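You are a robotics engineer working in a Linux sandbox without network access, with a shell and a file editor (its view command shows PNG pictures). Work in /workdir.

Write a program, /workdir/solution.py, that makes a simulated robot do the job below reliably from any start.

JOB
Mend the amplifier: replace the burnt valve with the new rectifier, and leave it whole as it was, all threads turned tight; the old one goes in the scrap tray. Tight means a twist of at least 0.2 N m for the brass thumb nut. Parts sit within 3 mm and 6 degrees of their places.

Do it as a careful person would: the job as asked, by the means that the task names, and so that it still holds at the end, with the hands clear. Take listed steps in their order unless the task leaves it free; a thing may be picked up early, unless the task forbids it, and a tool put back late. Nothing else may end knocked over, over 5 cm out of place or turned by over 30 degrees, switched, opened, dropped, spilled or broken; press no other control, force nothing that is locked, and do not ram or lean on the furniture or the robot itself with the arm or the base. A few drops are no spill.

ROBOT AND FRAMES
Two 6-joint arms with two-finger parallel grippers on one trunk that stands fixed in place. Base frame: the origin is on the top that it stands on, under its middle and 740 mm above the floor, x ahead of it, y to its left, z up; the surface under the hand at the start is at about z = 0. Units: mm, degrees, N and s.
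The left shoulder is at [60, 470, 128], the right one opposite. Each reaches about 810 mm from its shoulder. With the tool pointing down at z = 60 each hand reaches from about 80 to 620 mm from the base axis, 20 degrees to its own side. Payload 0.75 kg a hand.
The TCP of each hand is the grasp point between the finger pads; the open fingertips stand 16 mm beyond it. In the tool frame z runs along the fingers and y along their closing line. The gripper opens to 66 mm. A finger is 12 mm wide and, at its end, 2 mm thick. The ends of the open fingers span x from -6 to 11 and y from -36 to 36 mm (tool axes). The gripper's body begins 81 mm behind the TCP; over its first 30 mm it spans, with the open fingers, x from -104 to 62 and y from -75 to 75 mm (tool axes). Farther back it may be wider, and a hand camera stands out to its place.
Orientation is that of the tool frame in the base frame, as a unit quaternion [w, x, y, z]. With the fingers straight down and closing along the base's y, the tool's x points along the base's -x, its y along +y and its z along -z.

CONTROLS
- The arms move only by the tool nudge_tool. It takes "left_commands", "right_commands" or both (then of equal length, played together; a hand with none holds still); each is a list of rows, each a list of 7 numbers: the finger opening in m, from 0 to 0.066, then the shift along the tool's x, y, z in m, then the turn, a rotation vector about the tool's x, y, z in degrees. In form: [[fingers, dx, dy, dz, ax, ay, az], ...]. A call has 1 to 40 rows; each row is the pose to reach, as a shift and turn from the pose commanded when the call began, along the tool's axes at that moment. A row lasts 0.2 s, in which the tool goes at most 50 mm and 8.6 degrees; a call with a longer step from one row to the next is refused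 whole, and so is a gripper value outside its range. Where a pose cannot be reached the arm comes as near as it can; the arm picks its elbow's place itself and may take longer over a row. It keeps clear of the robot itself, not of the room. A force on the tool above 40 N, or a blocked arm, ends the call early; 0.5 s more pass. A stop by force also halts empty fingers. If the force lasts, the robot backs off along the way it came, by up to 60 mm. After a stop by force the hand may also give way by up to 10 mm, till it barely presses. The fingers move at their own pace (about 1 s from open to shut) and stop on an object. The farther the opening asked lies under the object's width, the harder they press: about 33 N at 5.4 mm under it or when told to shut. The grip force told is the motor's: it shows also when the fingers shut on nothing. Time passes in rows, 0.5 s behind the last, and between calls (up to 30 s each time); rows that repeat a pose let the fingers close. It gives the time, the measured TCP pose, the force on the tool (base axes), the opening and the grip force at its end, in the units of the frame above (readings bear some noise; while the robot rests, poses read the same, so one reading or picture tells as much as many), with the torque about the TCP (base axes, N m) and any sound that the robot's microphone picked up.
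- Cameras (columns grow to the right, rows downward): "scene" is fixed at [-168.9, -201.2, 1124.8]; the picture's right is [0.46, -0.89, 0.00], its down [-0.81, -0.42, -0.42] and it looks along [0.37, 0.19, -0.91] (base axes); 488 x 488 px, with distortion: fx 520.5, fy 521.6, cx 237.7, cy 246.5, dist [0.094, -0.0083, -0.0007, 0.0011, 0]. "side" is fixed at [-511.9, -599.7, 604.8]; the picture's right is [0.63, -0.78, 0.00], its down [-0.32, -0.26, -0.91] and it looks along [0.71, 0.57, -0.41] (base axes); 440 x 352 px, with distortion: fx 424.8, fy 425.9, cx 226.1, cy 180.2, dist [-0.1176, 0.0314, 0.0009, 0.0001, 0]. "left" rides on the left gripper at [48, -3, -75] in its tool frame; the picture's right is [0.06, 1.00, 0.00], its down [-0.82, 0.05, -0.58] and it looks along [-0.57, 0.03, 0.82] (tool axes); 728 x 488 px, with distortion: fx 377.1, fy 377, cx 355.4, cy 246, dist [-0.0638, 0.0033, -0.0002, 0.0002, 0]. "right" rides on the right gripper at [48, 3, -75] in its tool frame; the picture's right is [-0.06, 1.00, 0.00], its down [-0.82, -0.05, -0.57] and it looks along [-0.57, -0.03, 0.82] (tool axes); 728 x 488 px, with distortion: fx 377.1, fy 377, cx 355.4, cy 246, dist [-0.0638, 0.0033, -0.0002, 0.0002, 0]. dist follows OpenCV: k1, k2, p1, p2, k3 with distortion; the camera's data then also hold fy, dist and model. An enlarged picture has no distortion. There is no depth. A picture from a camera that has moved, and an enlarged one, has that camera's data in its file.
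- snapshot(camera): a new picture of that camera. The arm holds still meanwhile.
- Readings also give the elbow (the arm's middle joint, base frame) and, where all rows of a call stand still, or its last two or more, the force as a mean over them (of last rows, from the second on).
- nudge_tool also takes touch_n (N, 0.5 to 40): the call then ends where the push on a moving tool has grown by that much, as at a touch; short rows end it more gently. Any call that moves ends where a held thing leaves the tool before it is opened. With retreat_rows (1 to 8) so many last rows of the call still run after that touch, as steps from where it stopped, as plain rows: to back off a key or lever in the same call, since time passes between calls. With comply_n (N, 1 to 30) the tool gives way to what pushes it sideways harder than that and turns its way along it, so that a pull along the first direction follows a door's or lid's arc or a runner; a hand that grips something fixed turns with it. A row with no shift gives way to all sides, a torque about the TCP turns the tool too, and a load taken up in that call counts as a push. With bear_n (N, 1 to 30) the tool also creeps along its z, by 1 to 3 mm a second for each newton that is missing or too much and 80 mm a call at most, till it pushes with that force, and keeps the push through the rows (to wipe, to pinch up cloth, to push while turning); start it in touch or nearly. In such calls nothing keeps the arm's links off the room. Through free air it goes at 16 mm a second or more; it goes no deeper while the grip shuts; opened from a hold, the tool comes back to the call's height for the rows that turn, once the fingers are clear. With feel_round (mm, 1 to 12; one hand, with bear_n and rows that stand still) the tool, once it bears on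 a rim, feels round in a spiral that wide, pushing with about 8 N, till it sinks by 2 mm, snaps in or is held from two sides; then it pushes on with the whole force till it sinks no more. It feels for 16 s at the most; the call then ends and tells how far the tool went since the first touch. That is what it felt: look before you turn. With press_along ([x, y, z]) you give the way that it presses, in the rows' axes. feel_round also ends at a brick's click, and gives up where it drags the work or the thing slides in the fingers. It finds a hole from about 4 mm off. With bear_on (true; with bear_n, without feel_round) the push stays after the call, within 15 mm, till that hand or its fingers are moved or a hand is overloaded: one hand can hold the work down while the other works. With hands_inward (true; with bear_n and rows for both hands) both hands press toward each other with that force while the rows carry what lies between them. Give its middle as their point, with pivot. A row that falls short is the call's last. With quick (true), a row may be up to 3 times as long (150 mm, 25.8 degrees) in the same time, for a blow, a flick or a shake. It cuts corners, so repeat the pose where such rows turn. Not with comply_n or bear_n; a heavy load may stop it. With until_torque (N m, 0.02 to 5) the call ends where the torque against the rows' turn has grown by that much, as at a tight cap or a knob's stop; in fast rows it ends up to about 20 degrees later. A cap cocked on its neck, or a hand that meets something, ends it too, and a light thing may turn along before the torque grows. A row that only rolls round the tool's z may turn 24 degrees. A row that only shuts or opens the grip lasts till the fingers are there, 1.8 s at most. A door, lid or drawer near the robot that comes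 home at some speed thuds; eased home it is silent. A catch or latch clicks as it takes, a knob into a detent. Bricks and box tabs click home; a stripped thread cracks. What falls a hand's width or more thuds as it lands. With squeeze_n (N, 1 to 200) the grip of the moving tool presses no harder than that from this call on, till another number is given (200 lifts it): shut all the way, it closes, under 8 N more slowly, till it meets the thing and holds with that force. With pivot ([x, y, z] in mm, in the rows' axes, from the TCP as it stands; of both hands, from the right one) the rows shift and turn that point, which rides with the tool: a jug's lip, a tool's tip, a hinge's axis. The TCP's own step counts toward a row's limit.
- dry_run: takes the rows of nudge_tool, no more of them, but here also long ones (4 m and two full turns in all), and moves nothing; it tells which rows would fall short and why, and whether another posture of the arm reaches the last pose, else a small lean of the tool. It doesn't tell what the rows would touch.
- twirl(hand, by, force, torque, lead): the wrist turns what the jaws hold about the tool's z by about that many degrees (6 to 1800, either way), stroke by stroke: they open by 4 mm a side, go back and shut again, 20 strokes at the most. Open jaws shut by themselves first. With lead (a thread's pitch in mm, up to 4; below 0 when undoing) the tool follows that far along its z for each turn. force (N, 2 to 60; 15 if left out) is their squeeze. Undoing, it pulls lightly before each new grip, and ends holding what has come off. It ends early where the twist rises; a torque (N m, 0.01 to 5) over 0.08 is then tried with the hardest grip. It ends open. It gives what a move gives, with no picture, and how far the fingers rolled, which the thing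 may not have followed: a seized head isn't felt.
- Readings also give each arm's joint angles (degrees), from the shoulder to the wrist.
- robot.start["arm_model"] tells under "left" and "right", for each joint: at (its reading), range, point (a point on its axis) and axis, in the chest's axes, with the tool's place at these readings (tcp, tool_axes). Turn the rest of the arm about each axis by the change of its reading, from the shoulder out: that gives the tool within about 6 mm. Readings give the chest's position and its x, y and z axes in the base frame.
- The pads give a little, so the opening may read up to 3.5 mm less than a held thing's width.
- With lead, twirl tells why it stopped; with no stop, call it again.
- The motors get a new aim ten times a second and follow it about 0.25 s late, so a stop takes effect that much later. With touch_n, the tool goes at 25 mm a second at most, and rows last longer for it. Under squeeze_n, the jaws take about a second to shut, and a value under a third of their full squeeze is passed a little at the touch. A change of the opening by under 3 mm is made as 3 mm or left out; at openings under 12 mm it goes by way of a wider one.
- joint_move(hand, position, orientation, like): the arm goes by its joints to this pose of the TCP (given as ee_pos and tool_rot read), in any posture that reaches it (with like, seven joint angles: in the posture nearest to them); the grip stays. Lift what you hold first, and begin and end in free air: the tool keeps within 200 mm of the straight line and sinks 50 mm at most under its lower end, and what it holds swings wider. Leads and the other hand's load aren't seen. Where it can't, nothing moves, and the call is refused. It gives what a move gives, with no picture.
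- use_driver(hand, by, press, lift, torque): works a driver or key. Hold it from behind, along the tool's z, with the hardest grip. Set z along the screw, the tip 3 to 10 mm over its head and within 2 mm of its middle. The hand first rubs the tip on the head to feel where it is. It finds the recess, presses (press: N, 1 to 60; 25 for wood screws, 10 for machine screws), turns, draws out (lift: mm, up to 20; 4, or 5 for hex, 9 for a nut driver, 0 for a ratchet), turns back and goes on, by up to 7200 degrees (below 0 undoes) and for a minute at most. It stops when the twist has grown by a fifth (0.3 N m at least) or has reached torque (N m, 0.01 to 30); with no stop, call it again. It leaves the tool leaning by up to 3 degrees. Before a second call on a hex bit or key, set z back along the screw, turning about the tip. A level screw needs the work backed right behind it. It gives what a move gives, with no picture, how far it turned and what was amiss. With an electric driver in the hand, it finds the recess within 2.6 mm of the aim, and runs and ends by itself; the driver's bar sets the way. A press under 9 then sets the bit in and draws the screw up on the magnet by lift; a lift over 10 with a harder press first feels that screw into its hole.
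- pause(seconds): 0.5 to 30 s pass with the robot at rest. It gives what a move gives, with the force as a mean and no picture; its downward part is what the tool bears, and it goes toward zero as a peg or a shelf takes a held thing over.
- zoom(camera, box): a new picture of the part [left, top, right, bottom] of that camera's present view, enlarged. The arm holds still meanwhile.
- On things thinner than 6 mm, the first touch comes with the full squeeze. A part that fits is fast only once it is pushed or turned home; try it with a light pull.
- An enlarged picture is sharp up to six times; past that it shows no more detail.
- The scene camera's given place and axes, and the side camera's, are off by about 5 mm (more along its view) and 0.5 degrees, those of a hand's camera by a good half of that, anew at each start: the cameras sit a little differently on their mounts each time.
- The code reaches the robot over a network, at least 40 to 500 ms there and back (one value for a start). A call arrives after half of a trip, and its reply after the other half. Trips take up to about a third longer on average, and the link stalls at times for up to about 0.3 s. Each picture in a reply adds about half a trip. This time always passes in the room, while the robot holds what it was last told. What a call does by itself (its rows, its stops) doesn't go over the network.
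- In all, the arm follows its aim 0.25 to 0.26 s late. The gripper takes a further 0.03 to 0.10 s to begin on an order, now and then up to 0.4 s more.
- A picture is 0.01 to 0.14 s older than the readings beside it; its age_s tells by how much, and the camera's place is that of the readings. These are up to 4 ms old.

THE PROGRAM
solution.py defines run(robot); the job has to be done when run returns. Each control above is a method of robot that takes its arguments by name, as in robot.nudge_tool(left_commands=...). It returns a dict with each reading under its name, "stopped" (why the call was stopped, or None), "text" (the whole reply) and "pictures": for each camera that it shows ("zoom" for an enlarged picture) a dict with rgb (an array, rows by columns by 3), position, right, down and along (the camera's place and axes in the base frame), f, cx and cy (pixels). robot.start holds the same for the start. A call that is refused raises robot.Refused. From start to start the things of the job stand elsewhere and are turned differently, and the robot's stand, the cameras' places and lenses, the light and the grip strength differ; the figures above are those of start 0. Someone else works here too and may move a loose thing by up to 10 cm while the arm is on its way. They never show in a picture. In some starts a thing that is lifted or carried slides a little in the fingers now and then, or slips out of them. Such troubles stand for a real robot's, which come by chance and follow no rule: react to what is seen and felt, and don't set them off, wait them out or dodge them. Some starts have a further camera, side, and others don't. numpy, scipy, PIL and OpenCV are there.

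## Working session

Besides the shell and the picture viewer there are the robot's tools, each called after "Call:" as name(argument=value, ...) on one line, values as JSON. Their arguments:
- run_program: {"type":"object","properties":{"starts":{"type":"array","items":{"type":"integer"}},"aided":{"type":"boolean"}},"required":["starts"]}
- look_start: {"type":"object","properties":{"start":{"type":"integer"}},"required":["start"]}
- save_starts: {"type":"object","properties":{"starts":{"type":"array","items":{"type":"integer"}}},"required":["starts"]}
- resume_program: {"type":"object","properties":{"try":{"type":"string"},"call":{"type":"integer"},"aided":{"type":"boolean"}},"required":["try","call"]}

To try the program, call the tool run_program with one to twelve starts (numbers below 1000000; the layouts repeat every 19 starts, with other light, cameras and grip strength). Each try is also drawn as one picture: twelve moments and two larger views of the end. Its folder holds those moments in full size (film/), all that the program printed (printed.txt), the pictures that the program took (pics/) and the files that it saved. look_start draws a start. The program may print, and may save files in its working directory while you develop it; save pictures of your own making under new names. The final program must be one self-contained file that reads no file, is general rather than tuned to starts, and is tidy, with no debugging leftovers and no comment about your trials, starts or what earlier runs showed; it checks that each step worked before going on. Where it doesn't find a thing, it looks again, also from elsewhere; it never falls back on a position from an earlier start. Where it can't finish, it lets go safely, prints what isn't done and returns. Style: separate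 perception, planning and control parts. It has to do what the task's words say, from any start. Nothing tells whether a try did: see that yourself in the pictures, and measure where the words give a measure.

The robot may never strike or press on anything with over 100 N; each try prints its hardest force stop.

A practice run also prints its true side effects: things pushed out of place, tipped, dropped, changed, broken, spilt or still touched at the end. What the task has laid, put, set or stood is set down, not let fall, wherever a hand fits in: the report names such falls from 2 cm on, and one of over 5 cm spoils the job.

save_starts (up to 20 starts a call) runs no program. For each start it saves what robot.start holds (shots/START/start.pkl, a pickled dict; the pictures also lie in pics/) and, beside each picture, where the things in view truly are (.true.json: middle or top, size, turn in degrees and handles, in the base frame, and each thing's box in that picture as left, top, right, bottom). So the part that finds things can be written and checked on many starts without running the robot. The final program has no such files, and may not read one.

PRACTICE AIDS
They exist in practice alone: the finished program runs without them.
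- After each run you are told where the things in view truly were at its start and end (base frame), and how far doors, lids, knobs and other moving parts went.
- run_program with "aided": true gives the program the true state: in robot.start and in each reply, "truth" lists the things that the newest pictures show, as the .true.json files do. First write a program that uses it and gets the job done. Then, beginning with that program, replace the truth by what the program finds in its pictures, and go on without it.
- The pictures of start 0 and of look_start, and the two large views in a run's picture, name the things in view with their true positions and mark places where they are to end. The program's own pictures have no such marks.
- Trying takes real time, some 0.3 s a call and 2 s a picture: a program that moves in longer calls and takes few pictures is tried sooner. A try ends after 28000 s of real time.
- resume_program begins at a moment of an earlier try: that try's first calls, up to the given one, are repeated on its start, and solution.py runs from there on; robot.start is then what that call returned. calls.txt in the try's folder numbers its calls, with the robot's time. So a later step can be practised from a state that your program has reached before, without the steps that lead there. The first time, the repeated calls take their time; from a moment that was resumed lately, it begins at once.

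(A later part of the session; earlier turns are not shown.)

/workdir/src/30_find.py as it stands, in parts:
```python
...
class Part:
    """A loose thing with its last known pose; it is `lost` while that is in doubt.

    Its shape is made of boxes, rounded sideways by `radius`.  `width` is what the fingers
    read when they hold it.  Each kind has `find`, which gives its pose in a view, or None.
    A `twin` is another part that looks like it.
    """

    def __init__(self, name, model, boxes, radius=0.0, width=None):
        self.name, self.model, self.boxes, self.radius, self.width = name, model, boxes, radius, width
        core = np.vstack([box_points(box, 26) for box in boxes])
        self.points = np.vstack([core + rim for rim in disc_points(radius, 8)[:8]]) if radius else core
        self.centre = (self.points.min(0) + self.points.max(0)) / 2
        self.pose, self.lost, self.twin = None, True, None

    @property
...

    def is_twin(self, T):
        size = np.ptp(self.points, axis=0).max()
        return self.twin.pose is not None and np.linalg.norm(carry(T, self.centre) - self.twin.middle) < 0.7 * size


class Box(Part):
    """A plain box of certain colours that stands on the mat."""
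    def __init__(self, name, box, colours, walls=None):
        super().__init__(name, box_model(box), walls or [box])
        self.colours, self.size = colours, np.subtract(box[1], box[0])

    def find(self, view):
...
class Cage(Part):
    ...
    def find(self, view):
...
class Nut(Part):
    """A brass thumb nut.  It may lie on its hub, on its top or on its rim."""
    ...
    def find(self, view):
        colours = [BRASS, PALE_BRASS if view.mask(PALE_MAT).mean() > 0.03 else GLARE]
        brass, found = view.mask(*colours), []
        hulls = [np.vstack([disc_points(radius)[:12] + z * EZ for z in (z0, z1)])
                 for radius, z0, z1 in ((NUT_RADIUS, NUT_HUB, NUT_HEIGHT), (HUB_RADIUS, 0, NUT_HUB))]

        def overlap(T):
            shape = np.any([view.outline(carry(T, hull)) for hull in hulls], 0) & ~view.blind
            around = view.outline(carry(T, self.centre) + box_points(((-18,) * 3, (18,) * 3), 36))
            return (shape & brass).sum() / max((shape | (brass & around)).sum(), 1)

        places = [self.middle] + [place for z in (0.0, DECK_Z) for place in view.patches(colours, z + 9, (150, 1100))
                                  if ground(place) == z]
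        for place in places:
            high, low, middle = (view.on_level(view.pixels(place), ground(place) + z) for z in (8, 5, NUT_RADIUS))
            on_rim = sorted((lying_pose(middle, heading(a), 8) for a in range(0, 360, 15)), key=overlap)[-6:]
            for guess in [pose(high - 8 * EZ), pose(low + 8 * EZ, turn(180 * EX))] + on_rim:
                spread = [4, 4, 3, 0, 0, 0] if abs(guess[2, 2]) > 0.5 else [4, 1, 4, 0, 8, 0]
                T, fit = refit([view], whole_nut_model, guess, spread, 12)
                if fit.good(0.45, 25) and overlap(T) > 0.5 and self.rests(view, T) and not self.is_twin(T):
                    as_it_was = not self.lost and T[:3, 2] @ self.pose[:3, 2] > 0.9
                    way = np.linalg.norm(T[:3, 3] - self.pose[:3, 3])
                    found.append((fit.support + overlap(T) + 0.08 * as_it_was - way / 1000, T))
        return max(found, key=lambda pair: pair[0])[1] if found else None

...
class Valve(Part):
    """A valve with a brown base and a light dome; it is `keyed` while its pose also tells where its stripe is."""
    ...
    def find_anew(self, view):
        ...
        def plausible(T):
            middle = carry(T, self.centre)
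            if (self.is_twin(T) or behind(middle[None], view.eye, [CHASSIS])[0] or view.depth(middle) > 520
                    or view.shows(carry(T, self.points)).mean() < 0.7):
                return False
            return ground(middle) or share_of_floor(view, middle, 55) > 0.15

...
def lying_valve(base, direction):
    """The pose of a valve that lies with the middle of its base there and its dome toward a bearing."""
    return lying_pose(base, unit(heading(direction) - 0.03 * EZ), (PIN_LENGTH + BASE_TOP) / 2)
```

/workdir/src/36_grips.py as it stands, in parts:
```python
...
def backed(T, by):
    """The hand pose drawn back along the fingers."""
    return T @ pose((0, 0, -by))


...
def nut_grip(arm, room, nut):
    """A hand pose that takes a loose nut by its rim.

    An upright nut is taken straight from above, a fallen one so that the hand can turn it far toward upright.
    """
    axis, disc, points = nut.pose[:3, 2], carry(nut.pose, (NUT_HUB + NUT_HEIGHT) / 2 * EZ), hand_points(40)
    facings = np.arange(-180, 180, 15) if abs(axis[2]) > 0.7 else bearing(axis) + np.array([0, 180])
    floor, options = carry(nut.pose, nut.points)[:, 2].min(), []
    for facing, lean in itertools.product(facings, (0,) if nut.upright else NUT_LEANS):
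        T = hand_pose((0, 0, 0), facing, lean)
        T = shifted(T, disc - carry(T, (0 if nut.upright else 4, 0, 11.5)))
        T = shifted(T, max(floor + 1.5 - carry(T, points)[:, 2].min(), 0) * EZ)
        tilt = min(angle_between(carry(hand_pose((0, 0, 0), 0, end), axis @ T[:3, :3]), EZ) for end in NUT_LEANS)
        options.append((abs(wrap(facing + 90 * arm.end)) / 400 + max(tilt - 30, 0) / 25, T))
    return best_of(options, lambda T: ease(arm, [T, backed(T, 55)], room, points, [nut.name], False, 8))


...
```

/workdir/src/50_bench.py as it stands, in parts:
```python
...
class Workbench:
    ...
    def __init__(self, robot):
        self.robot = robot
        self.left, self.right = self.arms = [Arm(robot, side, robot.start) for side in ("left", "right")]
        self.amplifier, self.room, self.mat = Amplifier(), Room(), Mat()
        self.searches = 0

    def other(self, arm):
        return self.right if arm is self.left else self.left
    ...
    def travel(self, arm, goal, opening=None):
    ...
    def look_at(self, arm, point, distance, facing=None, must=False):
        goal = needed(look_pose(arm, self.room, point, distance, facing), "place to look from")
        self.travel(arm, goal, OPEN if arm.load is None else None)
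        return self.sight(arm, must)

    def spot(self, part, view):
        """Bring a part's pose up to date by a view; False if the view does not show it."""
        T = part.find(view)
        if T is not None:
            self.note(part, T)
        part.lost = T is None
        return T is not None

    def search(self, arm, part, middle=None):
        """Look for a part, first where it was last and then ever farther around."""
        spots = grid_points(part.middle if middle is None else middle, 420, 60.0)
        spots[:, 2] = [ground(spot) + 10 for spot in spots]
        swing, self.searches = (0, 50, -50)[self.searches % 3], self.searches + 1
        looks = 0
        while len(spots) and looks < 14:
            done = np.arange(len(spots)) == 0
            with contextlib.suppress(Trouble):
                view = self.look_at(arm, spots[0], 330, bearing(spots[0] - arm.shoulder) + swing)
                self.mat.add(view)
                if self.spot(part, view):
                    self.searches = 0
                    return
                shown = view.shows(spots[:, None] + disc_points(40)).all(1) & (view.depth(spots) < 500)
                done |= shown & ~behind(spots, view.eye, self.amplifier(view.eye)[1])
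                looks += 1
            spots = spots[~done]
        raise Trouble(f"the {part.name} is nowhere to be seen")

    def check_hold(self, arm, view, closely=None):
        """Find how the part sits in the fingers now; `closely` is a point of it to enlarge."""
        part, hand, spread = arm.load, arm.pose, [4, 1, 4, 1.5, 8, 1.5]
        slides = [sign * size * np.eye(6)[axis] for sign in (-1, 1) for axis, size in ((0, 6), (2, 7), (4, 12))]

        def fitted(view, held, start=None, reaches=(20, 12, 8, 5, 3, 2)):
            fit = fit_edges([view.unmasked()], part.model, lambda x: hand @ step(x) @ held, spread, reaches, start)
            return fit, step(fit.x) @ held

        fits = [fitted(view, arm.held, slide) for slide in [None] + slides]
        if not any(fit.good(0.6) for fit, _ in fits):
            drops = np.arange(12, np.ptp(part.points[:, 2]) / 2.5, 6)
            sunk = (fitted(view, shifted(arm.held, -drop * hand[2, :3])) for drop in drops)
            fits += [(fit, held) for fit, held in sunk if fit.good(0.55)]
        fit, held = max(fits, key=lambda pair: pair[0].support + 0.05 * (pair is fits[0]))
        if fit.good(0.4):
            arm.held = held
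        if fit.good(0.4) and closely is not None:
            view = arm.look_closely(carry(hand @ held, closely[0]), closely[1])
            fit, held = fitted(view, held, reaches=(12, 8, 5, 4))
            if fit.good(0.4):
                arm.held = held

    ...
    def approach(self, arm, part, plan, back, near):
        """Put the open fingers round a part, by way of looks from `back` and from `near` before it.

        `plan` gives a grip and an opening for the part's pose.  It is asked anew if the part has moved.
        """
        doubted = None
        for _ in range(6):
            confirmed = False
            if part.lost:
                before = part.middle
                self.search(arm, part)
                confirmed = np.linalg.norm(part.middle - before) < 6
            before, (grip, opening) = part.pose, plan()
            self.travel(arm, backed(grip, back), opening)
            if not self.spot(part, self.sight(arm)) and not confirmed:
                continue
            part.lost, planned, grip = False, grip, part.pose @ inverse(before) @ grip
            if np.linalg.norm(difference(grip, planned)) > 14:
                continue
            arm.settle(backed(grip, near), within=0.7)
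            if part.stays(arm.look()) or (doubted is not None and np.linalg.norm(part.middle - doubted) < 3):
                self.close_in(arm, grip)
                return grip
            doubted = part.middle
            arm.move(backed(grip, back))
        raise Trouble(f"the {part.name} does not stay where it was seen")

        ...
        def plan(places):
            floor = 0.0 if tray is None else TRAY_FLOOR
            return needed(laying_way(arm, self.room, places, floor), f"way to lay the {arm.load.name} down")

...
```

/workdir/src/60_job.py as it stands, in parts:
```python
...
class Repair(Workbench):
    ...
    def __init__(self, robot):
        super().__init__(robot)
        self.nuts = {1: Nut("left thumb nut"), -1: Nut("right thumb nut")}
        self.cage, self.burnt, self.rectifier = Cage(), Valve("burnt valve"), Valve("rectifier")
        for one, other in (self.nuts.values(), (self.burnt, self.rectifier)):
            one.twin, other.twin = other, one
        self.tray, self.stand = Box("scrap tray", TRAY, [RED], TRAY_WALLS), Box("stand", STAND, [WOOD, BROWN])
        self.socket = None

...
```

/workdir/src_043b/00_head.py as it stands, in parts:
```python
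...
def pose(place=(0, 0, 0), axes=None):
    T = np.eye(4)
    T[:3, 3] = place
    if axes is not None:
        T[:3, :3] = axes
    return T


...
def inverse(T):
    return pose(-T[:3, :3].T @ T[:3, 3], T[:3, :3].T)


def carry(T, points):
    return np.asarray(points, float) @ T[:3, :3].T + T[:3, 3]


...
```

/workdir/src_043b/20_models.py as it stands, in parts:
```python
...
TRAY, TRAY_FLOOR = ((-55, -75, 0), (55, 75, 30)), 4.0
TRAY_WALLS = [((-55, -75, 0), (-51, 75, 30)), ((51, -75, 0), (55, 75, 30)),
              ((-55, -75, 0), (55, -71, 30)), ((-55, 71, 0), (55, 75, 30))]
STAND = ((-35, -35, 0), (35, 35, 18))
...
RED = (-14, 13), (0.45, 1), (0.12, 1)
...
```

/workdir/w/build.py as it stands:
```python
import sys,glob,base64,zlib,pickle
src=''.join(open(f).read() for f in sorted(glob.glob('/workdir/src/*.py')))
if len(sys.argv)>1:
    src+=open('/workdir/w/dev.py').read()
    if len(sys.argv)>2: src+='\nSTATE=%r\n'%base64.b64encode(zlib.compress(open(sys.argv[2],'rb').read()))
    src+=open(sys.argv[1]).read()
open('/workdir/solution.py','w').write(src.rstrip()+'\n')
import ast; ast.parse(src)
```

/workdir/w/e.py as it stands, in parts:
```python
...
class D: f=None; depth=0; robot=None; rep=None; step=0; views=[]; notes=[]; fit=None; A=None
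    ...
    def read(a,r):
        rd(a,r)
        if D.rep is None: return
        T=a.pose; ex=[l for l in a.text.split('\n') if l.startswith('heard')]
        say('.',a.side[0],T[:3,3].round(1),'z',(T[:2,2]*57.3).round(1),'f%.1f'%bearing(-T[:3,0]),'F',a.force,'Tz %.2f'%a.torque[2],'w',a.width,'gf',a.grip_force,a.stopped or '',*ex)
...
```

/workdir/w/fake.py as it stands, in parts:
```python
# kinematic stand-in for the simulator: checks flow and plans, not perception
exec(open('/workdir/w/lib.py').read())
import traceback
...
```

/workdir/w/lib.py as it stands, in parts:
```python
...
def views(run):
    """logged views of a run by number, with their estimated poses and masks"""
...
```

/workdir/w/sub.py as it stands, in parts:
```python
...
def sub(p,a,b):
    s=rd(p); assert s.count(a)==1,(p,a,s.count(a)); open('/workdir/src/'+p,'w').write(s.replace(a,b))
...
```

```bash
cd /workdir && export OMP_NUM_THREADS=1 && cat > /tmp/ed.py <<'E'
exec(open('/workdir/w/sub.py').read())
sub('30_find.py','''    A `twin` is another part that looks like it.
''','''    `lookalikes` are other parts that could be taken for it.
''')
sub('30_find.py','''        self.pose, self.lost, self.twin = None, True, None
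''','''        self.span = np.ptp(self.points, axis=0).max()
        self.pose, self.lost, self.lookalikes = None, True, []
''')
sub('30_find.py','''    def is_twin(self, T):
        size = np.ptp(self.points, axis=0).max()
        return self.twin.pose is not None and np.linalg.norm(carry(T, self.centre) - self.twin.middle) < 0.7 * size
''','''    def mistaken(self, T):
        """Whether a pose is where another part is known to be."""
        return any(np.linalg.norm(carry(T, self.centre) - other.middle) < 0.62 * other.span
                   for other in self.lookalikes if other.pose is not None)
''')
sub('30_find.py','not self.is_twin(T):','not self.mistaken(T):')
sub('30_find.py','if (self.is_twin(T) or','if (self.mistaken(T) or')
sub('60_job.py','''        for one, other in (self.nuts.values(), (self.burnt, self.rectifier)):
            one.twin, other.twin = other, one
''','''        self.burnt.lookalikes, self.rectifier.lookalikes = [self.rectifier], [self.burnt]
        for end, nut in self.nuts.items():
            nut.lookalikes = [self.nuts[-end], self.burnt, self.rectifier]
''')
sub('36_grips.py','(0 if nut.upright else 4, 0, 11.5)','(1, 0, 10) if nut.upright else (4, 0, 11.5)')
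sub('50_bench.py','''        """Look for a part, first where it was last and then ever farther around."""''','''        """Look for a part, first where it was last and then ever farther around; for a small one also from close by."""''')
sub('50_bench.py','''        looks = 0
        while len(spots) and looks < 14:
''','''        with contextlib.suppress(Trouble):
            if part.span < 40 and self.spot(part, self.look_at(arm, spots[0], 170)):
                return
        looks = 0
        while len(spots) and looks < 14:
''')
sub('50_bench.py','''                    self.searches = 0
                    return
''','''                    return
''')
sub('50_bench.py','''            before, (grip, opening) = part.pose, plan()
''','''            part.lost = True  # so that it is looked at anew if no grip or no way is found
            before, (grip, opening) = part.pose, plan()
''')
E
python3 /tmp/ed.py; grep -n "twin" src/* w/e.py w/dev.py; grep -n "as_it_was" src/*; sed -n '/^def grid_points/,/^def /p' src/00_head.py; sed -n '/^class Room/,/^class Ways/p' src/35_plan.py
```

```text
w/dev.py:46:        if o[2]=='Repair' and getattr(x.burnt,'twin',None) is None: x.burnt.twin,x.rectifier.twin=x.rectifier,x.burnt
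src/30_find.py:232:                    as_it_was = not self.lost and T[:3, 2] @ self.pose[:3, 2] > 0.9
src/30_find.py:234:                    found.append((fit.support + overlap(T) + 0.08 * as_it_was - way / 1000, T))
def grid_points(middle, reach, spacing):
    """Points of a grid on the mat within `reach` of a point, the nearest first."""
    ticks = np.arange(-(reach // spacing), reach // spacing + 1) * spacing
    points = sorted(((x, y, 0.0) for x in ticks for y in ticks if np.hypot(x, y) <= reach), key=np.linalg.norm)
    return np.array(points) + [middle[0], middle[1], 0]


def hand_pose(place, facing, lean=0.0):
class Room:
    """What stands on the bench, by name: a pose, boxes in that frame and a sideways rounding."""

    def __init__(self):
        self.things = {}

    def put(self, name, T, boxes, radius=0.0):
        boxes = np.array(boxes, float)
        self.things[name] = (inverse(T), boxes.mean(1), (boxes[:, 1] - boxes[:, 0]) / 2, radius)

    def take(self, name):
        self.things.pop(name, None)

    def distances(self, points, skip=()):
        """How far each point is from the nearest thing."""
        nearest = np.full(len(points), 1e3)
        for name, (back, middles, halves, radius) in self.things.items():
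            if name not in skip:
                gaps = np.maximum(abs(carry(back, points)[:, None] - middles) - halves, 0)
                sideways = np.maximum(np.hypot(gaps[..., 0], gaps[..., 1]) - radius, 0)
                nearest = np.minimum(nearest, np.hypot(sideways, gaps[..., 2]).min(1))
        return nearest


def clearance(arm, q, room, points, skip=(), floor=True):
    """How far the arm, with these points in its tool frame, is from the things and the mat."""
    T, joints = arm.true_pose(q), arm.joint_places(q)
    body = carry(T, points)
    links = np.vstack([np.linspace(joints[2], joints[4], 8), np.linspace(joints[4], carry(T, (0, 0, -125)), 3)])
    gap = min(room.distances(body, skip).min(), room.distances(links, skip).min() - 35, links[:, 2].min() - 35)
    return min(gap, body[:, 2].min() if floor else carry(T, HAND_BODY)[:, 2].min())


def joint_line(arm, first, last, pace=40.0, swing=7.5):
    """Postures, a row apart, on the straight line between two postures."""
    poses = [arm.chain.forward(q) for q in np.linspace(first, last, 7)]
    shift, angle = np.max([np.linalg.norm(difference(a, b).reshape(2, 3), axis=1) for a, b in zip(poses, poses[1:])], 0)
    return list(np.linspace(first, last, int(6 * max(shift / pace, angle / swing)) + 2)[1:])


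class Ways:
```

```bash
cd /workdir && export OMP_NUM_THREADS=1 && cat > /tmp/ed.py <<'E'
exec(open('/workdir/w/sub.py').read())
sub('30_find.py','''        """Whether a pose is where another part is known to be."""
        return any(np.linalg.norm(carry(T, self.centre) - other.middle) < 0.62 * other.span
                   for other in self.lookalikes if other.pose is not None)
''','''        """Whether a pose takes up room that another part is known to fill."""
        return any((abs(carry(inverse(other.pose) @ T, self.points) - other.centre) < other.size / 2 + 4).all(1).mean()
                   > 0.2 for other in self.lookalikes if other.pose is not None)
''')
sub('30_find.py','''        self.centre = (self.points.min(0) + self.points.max(0)) / 2
        self.span = np.ptp(self.points, axis=0).max()
''','''        self.centre, self.size = (self.points.min(0) + self.points.max(0)) / 2, np.ptp(self.points, axis=0)
''')
sub('30_find.py','''        self.colours, self.size = colours, np.subtract(box[1], box[0])
''','''        self.colours = colours
''')
sub('50_bench.py','part.span < 40','part.size.max() < 40')
sub('50_bench.py','np.ptp(part.points[:, 2]) / 2.5','part.size[2] / 2.5')
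sub('50_bench.py','''            part.lost = True  # so that it is looked at anew if no grip or no way is found
            before, (grip, opening) = part.pose, plan()
            self.travel(arm, backed(grip, back), opening)
''','''            part.lost = True  # so that it is looked at anew if no grip or no way is found
            before, (grip, opening) = part.pose, plan()
            self.travel(arm, backed(grip, back), opening)
            part.lost = False
''')
E
python3 /tmp/ed.py; sed -i '/x.burnt.twin,x.rectifier.twin/d' w/dev.py; sed -n 38,50p w/dev.py | cut -c1-200
cat > /tmp/v9.py <<'E'
exec(open('/workdir/w/lib.py').read())
V=views('044_start78')
n=Nut('n'); b=Valve('b'); b.pose=lying_valve(np.array([99.,-290,18]),86); n.pose=pose((-50,-214,0))
print(n.find(V[77])[:3,3]); n.lookalikes=[b]; print(n.find(V[77]))
print(Box('t',TRAY,[RED],TRAY_WALLS).size, Box('s',STAND,[]).size, b.size, n.size)
E
python3 /tmp/v9.py; awk 'length>120' src/*
```

```text
        if o[0]=='@mat':
            m=Mat()
            for im,bl,v in o[1]:
                v=_dec(v,robot,memo); v.image=np.dstack([cv2.imdecode(np.frombuffer(im,np.uint8),0).astype(np.float32)]*3); v.blind=cv2.imdecode(np.frombuffer(bl,np.uint8),0)>0; m.views.append(v)
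            return m
        if o[0]=='@tuple': return tuple(_dec(v,robot,memo) for v in o[1])
        x=memo[o[1]]=_mk(o[2]); x.__dict__.update(_dec(o[3],robot,memo))
        if isinstance(x,Part) and not hasattr(x,'centre'): x.centre=(x.points.min(0)+x.points.max(0))/2
        if o[2]=='Box': x.model=box_model(TRAY if 'tray' in x.name else STAND)
        return x
    if isinstance(o,dict): return {k:_dec(v,robot,memo) for k,v in o.items()}
    if isinstance(o,list): return [_dec(v,robot,memo) for v in o]
    return oTraceback (most recent call last):
  File "/tmp/v9.py", line 4, in <module>
    print(n.find(V[77])[:3,3]); n.lookalikes=[b]; print(n.find(V[77]))
          ~~~~~~~~~~~~~^^^^^^
TypeError: 'NoneType' object is not subscriptable
```

```bash
cd /workdir && export OMP_NUM_THREADS=1 && python3 - <<'E'
s=open('w/dev.py').read()
s=s.replace("        if o[2]=='Box': x.model=","        if isinstance(x,Part) and not hasattr(x,'lookalikes'): x.lookalikes=[]; x.size=np.ptp(x.points,axis=0)\n        if o[2]=='Box': x.model=")
open('w/dev.py','w').write(s)
E
cat > /tmp/v9.py <<'E'
exec(open('/workdir/w/lib.py').read())
n=Nut('n'); b=Valve('b'); b.pose=lying_valve(np.array([99.,-290,18]),86); n.lookalikes=[b]
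print(n.mistaken(pose((110,-287,6))),n.mistaken(pose((128,-287,4))),n.mistaken(pose((167,-287,0))))
print(Box('t',TRAY,[RED],TRAY_WALLS).size, Box('s',STAND,[]).size, b.size, n.size)
E
python3 /tmp/v9.py; python3 w/build.py w/e.py
```

```text
True True False
[110. 150.  30.] [70. 70. 18.] [30. 30. 94.] [26. 26. 13.]
```

Call:
run_program(starts=[78,84,85,86,87,88,89,90,91,92,93,94], aided=true)

```text
start 78: the program ran to its end; ended at 1564 s after 599 calls; force stops 0; side effects: none; picture: runs/045_start78/film.png
truly, at the start (base frame, mm): valve cage middle [115.0, 10.0, 103.0], turned -90.0 degrees; output valve middle [115.0, 56.0, 99.0], turned -90.0 degrees; output valve middle [115.0, -36.0, 99.0], turned -90.0 degrees; rectifier middle [100.0, 218.0, 14.0], turned 23.0 degrees; brass thumb nut middle [115.0, 122.0, 60.0], turned -90.0 degrees; brass thumb nut middle [115.0, -102.0, 60.0], turned -90.0 degrees; burnt valve middle [115.0, 10.0, 99.0], turned -90.0 degrees; amp scrap top [215.0, -270.0, 4.0], turned -90.0 degrees; scrap tray middle [215.0, -270.0, 15.0], turned -90.0 degrees; leaflet middle [396.0, 244.0, 133.0], turned -86.0 degrees; amplifier chassis middle [155.0, 10.0, 56.0], turned -90.0 degrees; valve stand middle [185.0, 240.0, 9.0], turned -90.0 degrees; valve socket carton middle [465.0, -450.0, 40.0], turned -94.0 degrees
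truly, at the end (base frame, mm): valve cage middle [115.0, 9.0, 103.0], turned -90.0 degrees; output valve middle [115.0, 56.0, 99.0], turned -90.0 degrees; output valve middle [115.0, -36.0, 99.0], turned -90.0 degrees; rectifier middle [114.0, 10.0, 99.0], turned -90.0 degrees; brass thumb nut middle [115.0, 122.0, 59.0], turned -18.0 degrees; brass thumb nut middle [115.0, -102.0, 59.0], turned -56.0 degrees; burnt valve middle [216.0, -261.0, 18.0], turned 176.0 degrees; amp scrap top [215.0, -270.0, 4.0], turned -90.0 degrees; leaflet middle [396.0, 244.0, 133.0], turned -86.0 degrees; scrap tray middle [215.0, -270.0, 15.0], turned -90.0 degrees; valve socket carton middle [465.0, -450.0, 40.0], turned -94.0 degrees; valve stand middle [185.0, 240.0, 9.0], turned -90.0 degrees
ALL STEPS DONE
calls 599 pics 107 clock 1563.9

start 84: the program ran to its end; ended at 929 s after 373 calls; force stops 0; side effects: none; picture: runs/045_start84/film.png
truly, at the start (base frame, mm): valve cage middle [115.0, 60.0, 103.0], turned -90.0 degrees; output valve middle [115.0, 106.0, 99.0], turned -90.0 degrees; rectifier middle [45.0, 248.0, 14.0], turned 55.0 degrees; brass thumb nut middle [115.0, 172.0, 60.0], turned -90.0 degrees; brass thumb nut middle [115.0, -52.0, 60.0], turned -90.0 degrees; burnt valve middle [115.0, 60.0, 99.0], turned -90.0 degrees; amp scrap top [215.0, -220.0, 4.0], turned -90.0 degrees; amplifier chassis middle [155.0, 60.0, 56.0], turned -90.0 degrees; valve socket carton middle [465.0, -400.0, 40.0], turned -94.0 degrees; valve stand middle [185.0, 290.0, 9.0], turned -90.0 degrees; leaflet middle [408.0, 432.0, 133.0], turned -89.0 degrees; scrap tray middle [215.0, -220.0, 15.0], turned -90.0 degrees; packing slip carton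 middle [460.0, -730.0, 25.0], turned -86.0 degrees
truly, at the end (base frame, mm): valve cage middle [-155.0, -125.0, 53.0], turned -90.0 degrees; output valve middle [115.0, 106.0, 99.0], turned -90.0 degrees; output valve middle [115.0, 14.0, 99.0], turned -90.0 degrees; rectifier middle [115.0, 60.0, 99.0], turned -90.0 degrees; brass thumb nut middle [-86.0, 171.0, 7.0], turned -6.0 degrees; brass thumb nut middle [91.0, -153.0, 7.0], turned -26.0 degrees; burnt valve middle [215.0, -219.0, 18.0], turned -4.0 degrees; amp scrap top [215.0, -220.0, 4.0], turned -90.0 degrees; leaflet middle [408.0, 432.0, 133.0], turned -89.0 degrees; valve stand middle [185.0, 290.0, 9.0], turned -90.0 degrees; valve socket carton middle [465.0, -400.0, 40.0], turned -94.0 degrees; scrap tray middle [215.0, -220.0, 15.0], turned -90.0 degrees
312: found no clear way for the right arm @put_cage_on>travel>needed
321: found no clear way for the right arm @put_cage_on>travel>needed
330: found no clear way for the right arm @put_cage_on>travel>needed
339: found no clear way for the right arm @put_cage_on>travel>needed
348: found no clear way for the right arm @put_cage_on>travel>needed
STOPPED in put the cage back : found no clear way for the right arm
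calls 373 pics 65 clock 928.6

start 85: the program ran to its end; ended at 1786 s after 692 calls; force stops 0; side effects: none; picture: runs/045_start85/film.png
truly, at the start (base frame, mm): valve cage middle [115.0, 60.0, 103.0], turned -90.0 degrees; rectifier middle [274.0, 307.0, 14.0], turned -24.0 degrees; brass thumb nut middle [115.0, 172.0, 60.0], turned -90.0 degrees; brass thumb nut middle [115.0, -52.0, 60.0], turned -90.0 degrees; amp scrap top [215.0, -220.0, 4.0], turned -90.0 degrees; amplifier chassis middle [155.0, 60.0, 56.0], turned -90.0 degrees; valve socket carton middle [465.0, -400.0, 40.0], turned -94.0 degrees; valve stand middle [185.0, 290.0, 9.0], turned -90.0 degrees; leaflet middle [416.0, 406.0, 133.0], turned -90.0 degrees; scrap tray middle [215.0, -220.0, 15.0], turned -90.0 degrees; packing slip carton middle [460.0, -730.0, 25.0], turned -86.0 degrees
truly, at the end (base frame, mm): valve cage middle [115.0, 61.0, 103.0], turned -90.0 degrees; rectifier middle [115.0, 60.0, 99.0], turned -90.0 degrees; brass thumb nut middle [115.0, 172.0, 59.0], turned 28.0 degrees; brass thumb nut middle [115.0, -52.0, 59.0], turned -30.0 degrees; burnt valve middle [213.0, -215.0, 18.0], turned -3.0 degrees; amp scrap top [215.0, -220.0, 4.0], turned -90.0 degrees; leaflet middle [416.0, 406.0, 133.0], turned -90.0 degrees; valve stand middle [185.0, 290.0, 9.0], turned -90.0 degrees; valve socket carton middle [465.0, -400.0, 40.0], turned -94.0 degrees; scrap tray middle [215.0, -220.0, 15.0], turned -90.0 degrees
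ALL STEPS DONE
calls 692 pics 109 clock 1785.4

start 86: the program ran to its end; ended at 1613 s after 865 calls; force stops 0; side effects: none; picture: runs/045_start86/film.png
truly, at the start (base frame, mm): valve cage middle [115.0, 60.0, 103.0], turned -90.0 degrees; rectifier middle [42.0, 273.0, 14.0], turned 138.0 degrees; brass thumb nut middle [115.0, 172.0, 60.0], turned -90.0 degrees; brass thumb nut middle [115.0, -52.0, 60.0], turned -90.0 degrees; amp scrap top [215.0, -220.0, 4.0], turned -90.0 degrees; amplifier chassis middle [155.0, 60.0, 56.0], turned -90.0 degrees; scrap tray middle [215.0, -220.0, 15.0], turned -90.0 degrees; valve stand middle [185.0, 290.0, 9.0], turned -90.0 degrees; leaflet middle [361.0, 439.0, 133.0], turned -97.0 degrees
truly, at the end (base frame, mm): valve cage middle [114.0, 59.0, 103.0], turned -90.0 degrees; rectifier middle [115.0, 60.0, 99.0], turned -90.0 degrees; brass thumb nut middle [115.0, 172.0, 59.0], turned -25.0 degrees; brass thumb nut middle [115.0, -52.0, 59.0], turned 13.0 degrees; burnt valve middle [216.0, -217.0, 18.0], turned -4.0 degrees; amp scrap top [215.0, -220.0, 4.0], turned -90.0 degrees; leaflet middle [361.0, 439.0, 133.0], turned -97.0 degrees; valve stand middle [185.0, 290.0, 9.0], turned -90.0 degrees; valve socket carton middle [465.0, -400.0, 40.0], turned -94.0 degrees; scrap tray middle [215.0, -220.0, 15.0], turned -90.0 degrees
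ALL STEPS DONE
calls 865 pics 109 clock 1613.4

start 87: the program ran to its end; ended at 1574 s after 732 calls; force stops 0; side effects: none; picture: runs/045_start87/film.png
truly, at the start (base frame, mm): valve cage middle [115.0, 60.0, 103.0], turned -90.0 degrees; output valve middle [115.0, 14.0, 99.0], turned -90.0 degrees; rectifier middle [98.0, 314.0, 14.0], turned -5.0 degrees; brass thumb nut middle [115.0, 172.0, 60.0], turned -90.0 degrees; brass thumb nut middle [115.0, -52.0, 60.0], turned -90.0 degrees; burnt valve middle [115.0, 60.0, 99.0], turned -90.0 degrees; amp scrap top [215.0, -220.0, 4.0], turned -90.0 degrees; amplifier chassis middle [155.0, 60.0, 56.0], turned -90.0 degrees; scrap tray middle [215.0, -220.0, 15.0], turned -90.0 degrees; valve stand middle [185.0, 290.0, 9.0], turned -90.0 degrees; leaflet middle [405.0, 438.0, 133.0], turned -91.0 degrees; valve socket carton middle [465.0, -400.0, 40.0], turned -94.0 degrees
truly, at the end (base frame, mm): valve cage middle [115.0, 60.0, 103.0], turned -90.0 degrees; output valve middle [115.0, 14.0, 99.0], turned -90.0 degrees; rectifier middle [115.0, 60.0, 99.0], turned -90.0 degrees; brass thumb nut middle [115.0, 172.0, 59.0], turned -34.0 degrees; brass thumb nut middle [115.0, -52.0, 59.0], turned -80.0 degrees; burnt valve middle [216.0, -220.0, 18.0], turned -4.0 degrees; amp scrap top [215.0, -220.0, 4.0], turned -90.0 degrees; leaflet middle [405.0, 438.0, 133.0], turned -91.0 degrees; valve stand middle [185.0, 290.0, 9.0], turned -90.0 degrees; valve socket carton middle [465.0, -400.0, 40.0], turned -94.0 degrees; scrap tray middle [215.0, -220.0, 15.0], turned -90.0 degrees
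ALL STEPS DONE
calls 732 pics 102 clock 1573.9

start 88: the program ran to its end; ended at 1896 s after 792 calls; force stops 0; side effects: none; picture: runs/045_start88/film.png
truly, at the start (base frame, mm): valve cage middle [115.0, 60.0, 103.0], turned -90.0 degrees; rectifier middle [-11.0, 246.0, 14.0], turned -175.0 degrees; brass thumb nut middle [115.0, 172.0, 60.0], turned -90.0 degrees; brass thumb nut middle [115.0, -52.0, 60.0], turned -90.0 degrees; amp scrap top [215.0, -220.0, 4.0], turned -90.0 degrees; leaflet middle [379.0, 367.0, 133.0], turned -94.0 degrees; amplifier chassis middle [155.0, 60.0, 56.0], turned -90.0 degrees; valve socket carton middle [465.0, -400.0, 40.0], turned -94.0 degrees; valve stand middle [185.0, 290.0, 9.0], turned -90.0 degrees; scrap tray middle [215.0, -220.0, 15.0], turned -90.0 degrees; packing slip carton middle [460.0, -730.0, 25.0], turned -86.0 degrees
truly, at the end (base frame, mm): valve cage middle [114.0, 61.0, 103.0], turned -90.0 degrees; rectifier middle [115.0, 60.0, 99.0], turned -90.0 degrees; brass thumb nut middle [115.0, 172.0, 59.0], turned -23.0 degrees; brass thumb nut middle [115.0, -52.0, 59.0], turned -39.0 degrees; burnt valve middle [213.0, -215.0, 18.0], turned 176.0 degrees; amp scrap top [215.0, -220.0, 4.0], turned -90.0 degrees; leaflet middle [379.0, 367.0, 133.0], turned -94.0 degrees; valve stand middle [185.0, 290.0, 9.0], turned -90.0 degrees; valve socket carton middle [465.0, -400.0, 40.0], turned -94.0 degrees; scrap tray middle [215.0, -220.0, 15.0], turned -90.0 degrees
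ALL STEPS DONE
calls 792 pics 116 clock 1895.8

start 89: the program ran to its end; ended at 1492 s after 695 calls; force stops 0; side effects: none; picture: runs/045_start89/film.png
truly, at the start (base frame, mm): valve cage middle [115.0, 60.0, 103.0], turned -90.0 degrees; output valve middle [115.0, 106.0, 99.0], turned -90.0 degrees; output valve middle [115.0, 14.0, 99.0], turned -90.0 degrees; rectifier middle [87.0, 309.0, 14.0], turned -47.0 degrees; brass thumb nut middle [115.0, 172.0, 60.0], turned -90.0 degrees; brass thumb nut middle [115.0, -52.0, 60.0], turned -90.0 degrees; burnt valve middle [115.0, 60.0, 99.0], turned -90.0 degrees; amp scrap top [215.0, -220.0, 4.0], turned -90.0 degrees; leaflet middle [395.0, 290.0, 133.0], turned -91.0 degrees; valve stand middle [185.0, 290.0, 9.0], turned -90.0 degrees; amplifier chassis middle [155.0, 60.0, 56.0], turned -90.0 degrees; valve socket carton middle [465.0, -400.0, 40.0], turned -94.0 degrees; scrap tray middle [215.0, -220.0, 15.0], turned -90.0 degrees; packing slip carton middle [460.0, -730.0, 25.0], turned -86.0 degrees
truly, at the end (base frame, mm): valve cage middle [114.0, 61.0, 103.0], turned -90.0 degrees; output valve middle [115.0, 106.0, 99.0], turned -90.0 degrees; output valve middle [115.0, 14.0, 99.0], turned -90.0 degrees; rectifier middle [115.0, 60.0, 99.0], turned -90.0 degrees; brass thumb nut middle [115.0, 172.0, 59.0], turned -59.0 degrees; brass thumb nut middle [115.0, -52.0, 59.0], turned 11.0 degrees; burnt valve middle [219.0, -218.0, 18.0], turned -5.0 degrees; amp scrap top [215.0, -220.0, 4.0], turned -90.0 degrees; leaflet middle [395.0, 290.0, 133.0], turned -91.0 degrees; valve stand middle [185.0, 290.0, 9.0], turned -90.0 degrees; valve socket carton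 middle [465.0, -400.0, 40.0], turned -94.0 degrees; scrap tray middle [215.0, -220.0, 15.0], turned -90.0 degrees
ALL STEPS DONE
calls 695 pics 122 clock 1492.3

start 90: the program ran to its end; ended at 1694 s after 754 calls; force stops 0; side effects: none; picture: runs/045_start90/film.png
truly, at the start (base frame, mm): valve cage middle [115.0, 10.0, 103.0], turned -90.0 degrees; rectifier middle [215.0, 190.0, 15.0], turned 95.0 degrees; brass thumb nut middle [115.0, 122.0, 60.0], turned -90.0 degrees; brass thumb nut middle [115.0, -102.0, 60.0], turned -90.0 degrees; amp scrap top [215.0, -270.0, 4.0], turned -90.0 degrees; leaflet middle [395.0, 260.0, 133.0], turned -93.0 degrees; amplifier chassis middle [155.0, 10.0, 56.0], turned -90.0 degrees; scrap tray middle [215.0, -270.0, 15.0], turned -90.0 degrees; mixed part carton middle [455.0, 810.0, 50.0], turned -93.0 degrees; valve stand middle [185.0, 240.0, 9.0], turned -90.0 degrees
truly, at the end (base frame, mm): valve cage middle [114.0, 11.0, 103.0], turned -90.0 degrees; rectifier middle [115.0, 10.0, 99.0], turned -90.0 degrees; brass thumb nut middle [115.0, 122.0, 59.0], turned 7.0 degrees; brass thumb nut middle [115.0, -102.0, 59.0], turned -60.0 degrees; burnt valve middle [217.0, -264.0, 18.0], turned 176.0 degrees; amp scrap top [215.0, -270.0, 4.0], turned -90.0 degrees; leaflet middle [395.0, 260.0, 133.0], turned -93.0 degrees; valve socket carton middle [465.0, -450.0, 40.0], turned -94.0 degrees; scrap tray middle [215.0, -270.0, 15.0], turned -90.0 degrees; valve stand middle [185.0, 241.0, 9.0], turned -90.0 degrees
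ALL STEPS DONE
calls 754 pics 109 clock 1694.3

start 91: the program ran to its end; ended at 1529 s after 700 calls; force stops 0; side effects: none; picture: runs/045_start91/film.png
truly, at the start (base frame, mm): valve cage middle [215.0, 60.0, 103.0], turned -90.0 degrees; rectifier middle [163.0, 347.0, 14.0], turned -49.0 degrees; brass thumb nut middle [215.0, 172.0, 60.0], turned -90.0 degrees; brass thumb nut middle [215.0, -52.0, 60.0], turned -90.0 degrees; amp scrap top [315.0, -220.0, 4.0], turned -90.0 degrees; amplifier chassis middle [255.0, 60.0, 56.0], turned -90.0 degrees; scrap tray middle [315.0, -220.0, 15.0], turned -90.0 degrees; valve stand middle [285.0, 290.0, 9.0], turned -90.0 degrees; leaflet middle [502.0, 389.0, 133.0], turned -96.0 degrees
truly, at the end (base frame, mm): valve cage middle [216.0, 61.0, 103.0], turned -90.0 degrees; rectifier middle [215.0, 60.0, 99.0], turned -90.0 degrees; brass thumb nut middle [215.0, 172.0, 59.0], turned -33.0 degrees; brass thumb nut middle [215.0, -52.0, 59.0], turned -34.0 degrees; burnt valve middle [316.0, -215.0, 18.0], turned -178.0 degrees; amp scrap top [315.0, -220.0, 4.0], turned -90.0 degrees; valve stand middle [285.0, 290.0, 9.0], turned -90.0 degrees; leaflet middle [502.0, 389.0, 133.0], turned -96.0 degrees; scrap tray middle [315.0, -220.0, 15.0], turned -90.0 degrees
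ALL STEPS DONE
calls 700 pics 104 clock 1528.8

start 92: the program ran to its end; ended at 1643 s after 690 calls; force stops 0; side effects: none; picture: runs/045_start92/film.png
truly, at the start (base frame, mm): valve cage middle [115.0, 60.0, 103.0], turned -90.0 degrees; output valve middle [115.0, 106.0, 99.0], turned -90.0 degrees; output valve middle [115.0, 14.0, 99.0], turned -90.0 degrees; rectifier middle [246.0, 369.0, 14.0], turned -169.0 degrees; brass thumb nut middle [115.0, 172.0, 60.0], turned -90.0 degrees; brass thumb nut middle [115.0, -52.0, 60.0], turned -90.0 degrees; burnt valve middle [115.0, 60.0, 99.0], turned -90.0 degrees; amp scrap top [215.0, -220.0, 4.0], turned -90.0 degrees; leaflet middle [411.0, 299.0, 133.0], turned -86.0 degrees; amplifier chassis middle [155.0, 60.0, 56.0], turned -90.0 degrees; valve socket carton middle [465.0, -400.0, 40.0], turned -94.0 degrees; valve stand middle [185.0, 290.0, 9.0], turned -90.0 degrees; scrap tray middle [215.0, -220.0, 15.0], turned -90.0 degrees; packing slip carton middle [460.0, -730.0, 25.0], turned -86.0 degrees
truly, at the end (base frame, mm): valve cage middle [115.0, 61.0, 103.0], turned -90.0 degrees; output valve middle [115.0, 106.0, 99.0], turned -90.0 degrees; output valve middle [115.0, 14.0, 99.0], turned -90.0 degrees; rectifier middle [115.0, 60.0, 99.0], turned -90.0 degrees; brass thumb nut middle [115.0, 172.0, 59.0], turned 13.0 degrees; brass thumb nut middle [115.0, -52.0, 59.0], turned -54.0 degrees; burnt valve middle [210.0, -218.0, 18.0], turned -2.0 degrees; amp scrap top [216.0, -220.0, 4.0], turned -90.0 degrees; leaflet middle [411.0, 299.0, 133.0], turned -86.0 degrees; valve stand middle [185.0, 290.0, 9.0], turned -90.0 degrees; valve socket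 carton middle [465.0, -400.0, 40.0], turned -94.0 degrees; scrap tray middle [216.0, -220.0, 15.0], turned -90.0 degrees
ALL STEPS DONE
calls 690 pics 113 clock 1642.4

start 93: the program ran to its end; ended at 1527 s after 671 calls; force stops 0; side effects: none; picture: runs/045_start93/film.png
truly, at the start (base frame, mm): valve cage middle [115.0, 60.0, 103.0], turned -90.0 degrees; output valve middle [115.0, 106.0, 99.0], turned -90.0 degrees; output valve middle [115.0, 14.0, 99.0], turned -90.0 degrees; rectifier middle [-10.0, 142.0, 14.0], turned -133.0 degrees; brass thumb nut middle [115.0, 172.0, 60.0], turned -90.0 degrees; brass thumb nut middle [115.0, -52.0, 60.0], turned -90.0 degrees; burnt valve middle [115.0, 60.0, 99.0], turned -90.0 degrees; amp scrap top [215.0, -220.0, 4.0], turned -90.0 degrees; amplifier chassis middle [155.0, 60.0, 56.0], turned -90.0 degrees; leaflet middle [387.0, 406.0, 133.0], turned -86.0 degrees; scrap tray middle [215.0, -220.0, 15.0], turned -90.0 degrees; valve stand middle [185.0, 290.0, 9.0], turned -90.0 degrees
truly, at the end (base frame, mm): valve cage middle [114.0, 60.0, 103.0], turned -90.0 degrees; output valve middle [115.0, 106.0, 99.0], turned -90.0 degrees; output valve middle [115.0, 14.0, 99.0], turned -90.0 degrees; rectifier middle [115.0, 61.0, 99.0], turned -90.0 degrees; brass thumb nut middle [115.0, 172.0, 59.0], turned -20.0 degrees; brass thumb nut middle [115.0, -52.0, 59.0], turned -33.0 degrees; burnt valve middle [216.0, -214.0, 18.0], turned -3.0 degrees; amp scrap top [215.0, -220.0, 4.0], turned -90.0 degrees; leaflet middle [387.0, 406.0, 133.0], turned -86.0 degrees; valve stand middle [185.0, 290.0, 9.0], turned -90.0 degrees; valve socket carton middle [465.0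, -400.0, 40.0], turned -94.0 degrees; scrap tray middle [215.0, -220.0, 15.0], turned -90.0 degrees
ALL STEPS DONE
calls 671 pics 113 clock 1527.3

start 94: the program ran to its end; ended at 1525 s after 722 calls; force stops 0; side effects: none; picture: runs/045_start94/film.png
truly, at the start (base frame, mm): valve cage middle [115.0, 60.0, 103.0], turned -90.0 degrees; output valve middle [115.0, 106.0, 99.0], turned -90.0 degrees; output valve middle [115.0, 14.0, 99.0], turned -90.0 degrees; rectifier middle [99.0, 238.0, 14.0], turned 92.0 degrees; brass thumb nut middle [115.0, 172.0, 60.0], turned -90.0 degrees; brass thumb nut middle [115.0, -52.0, 60.0], turned -90.0 degrees; burnt valve middle [115.0, 60.0, 99.0], turned -90.0 degrees; amp scrap top [215.0, -220.0, 4.0], turned -90.0 degrees; leaflet middle [378.0, 237.0, 133.0], turned -88.0 degrees; valve stand middle [185.0, 290.0, 9.0], turned -90.0 degrees; amplifier chassis middle [155.0, 60.0, 56.0], turned -90.0 degrees; valve socket carton middle [465.0, -400.0, 40.0], turned -94.0 degrees; scrap tray middle [215.0, -220.0, 15.0], turned -90.0 degrees; packing slip carton middle [460.0, -730.0, 25.0], turned -86.0 degrees
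truly, at the end (base frame, mm): valve cage middle [115.0, 61.0, 103.0], turned -90.0 degrees; output valve middle [115.0, 106.0, 99.0], turned -90.0 degrees; output valve middle [115.0, 14.0, 99.0], turned -90.0 degrees; rectifier middle [115.0, 60.0, 99.0], turned -90.0 degrees; brass thumb nut middle [115.0, 172.0, 59.0], turned -53.0 degrees; brass thumb nut middle [115.0, -52.0, 59.0], turned -33.0 degrees; burnt valve middle [219.0, -216.0, 18.0], turned -4.0 degrees; amp scrap top [215.0, -220.0, 4.0], turned -90.0 degrees; leaflet middle [378.0, 237.0, 133.0], turned -88.0 degrees; valve stand middle [185.0, 290.0, 9.0], turned -90.0 degrees; valve socket carton middle [465.0, -400.0, 40.0], turned -94.0 degrees; scrap tray middle [215.0, -220.0, 15.0], turned -90.0 degrees
388: the right thumb nut has slipped out of the fingers @put_nut_on>take_nut>move>follow>send>command
ALL STEPS DONE
calls 722 pics 120 clock 1524.7
```

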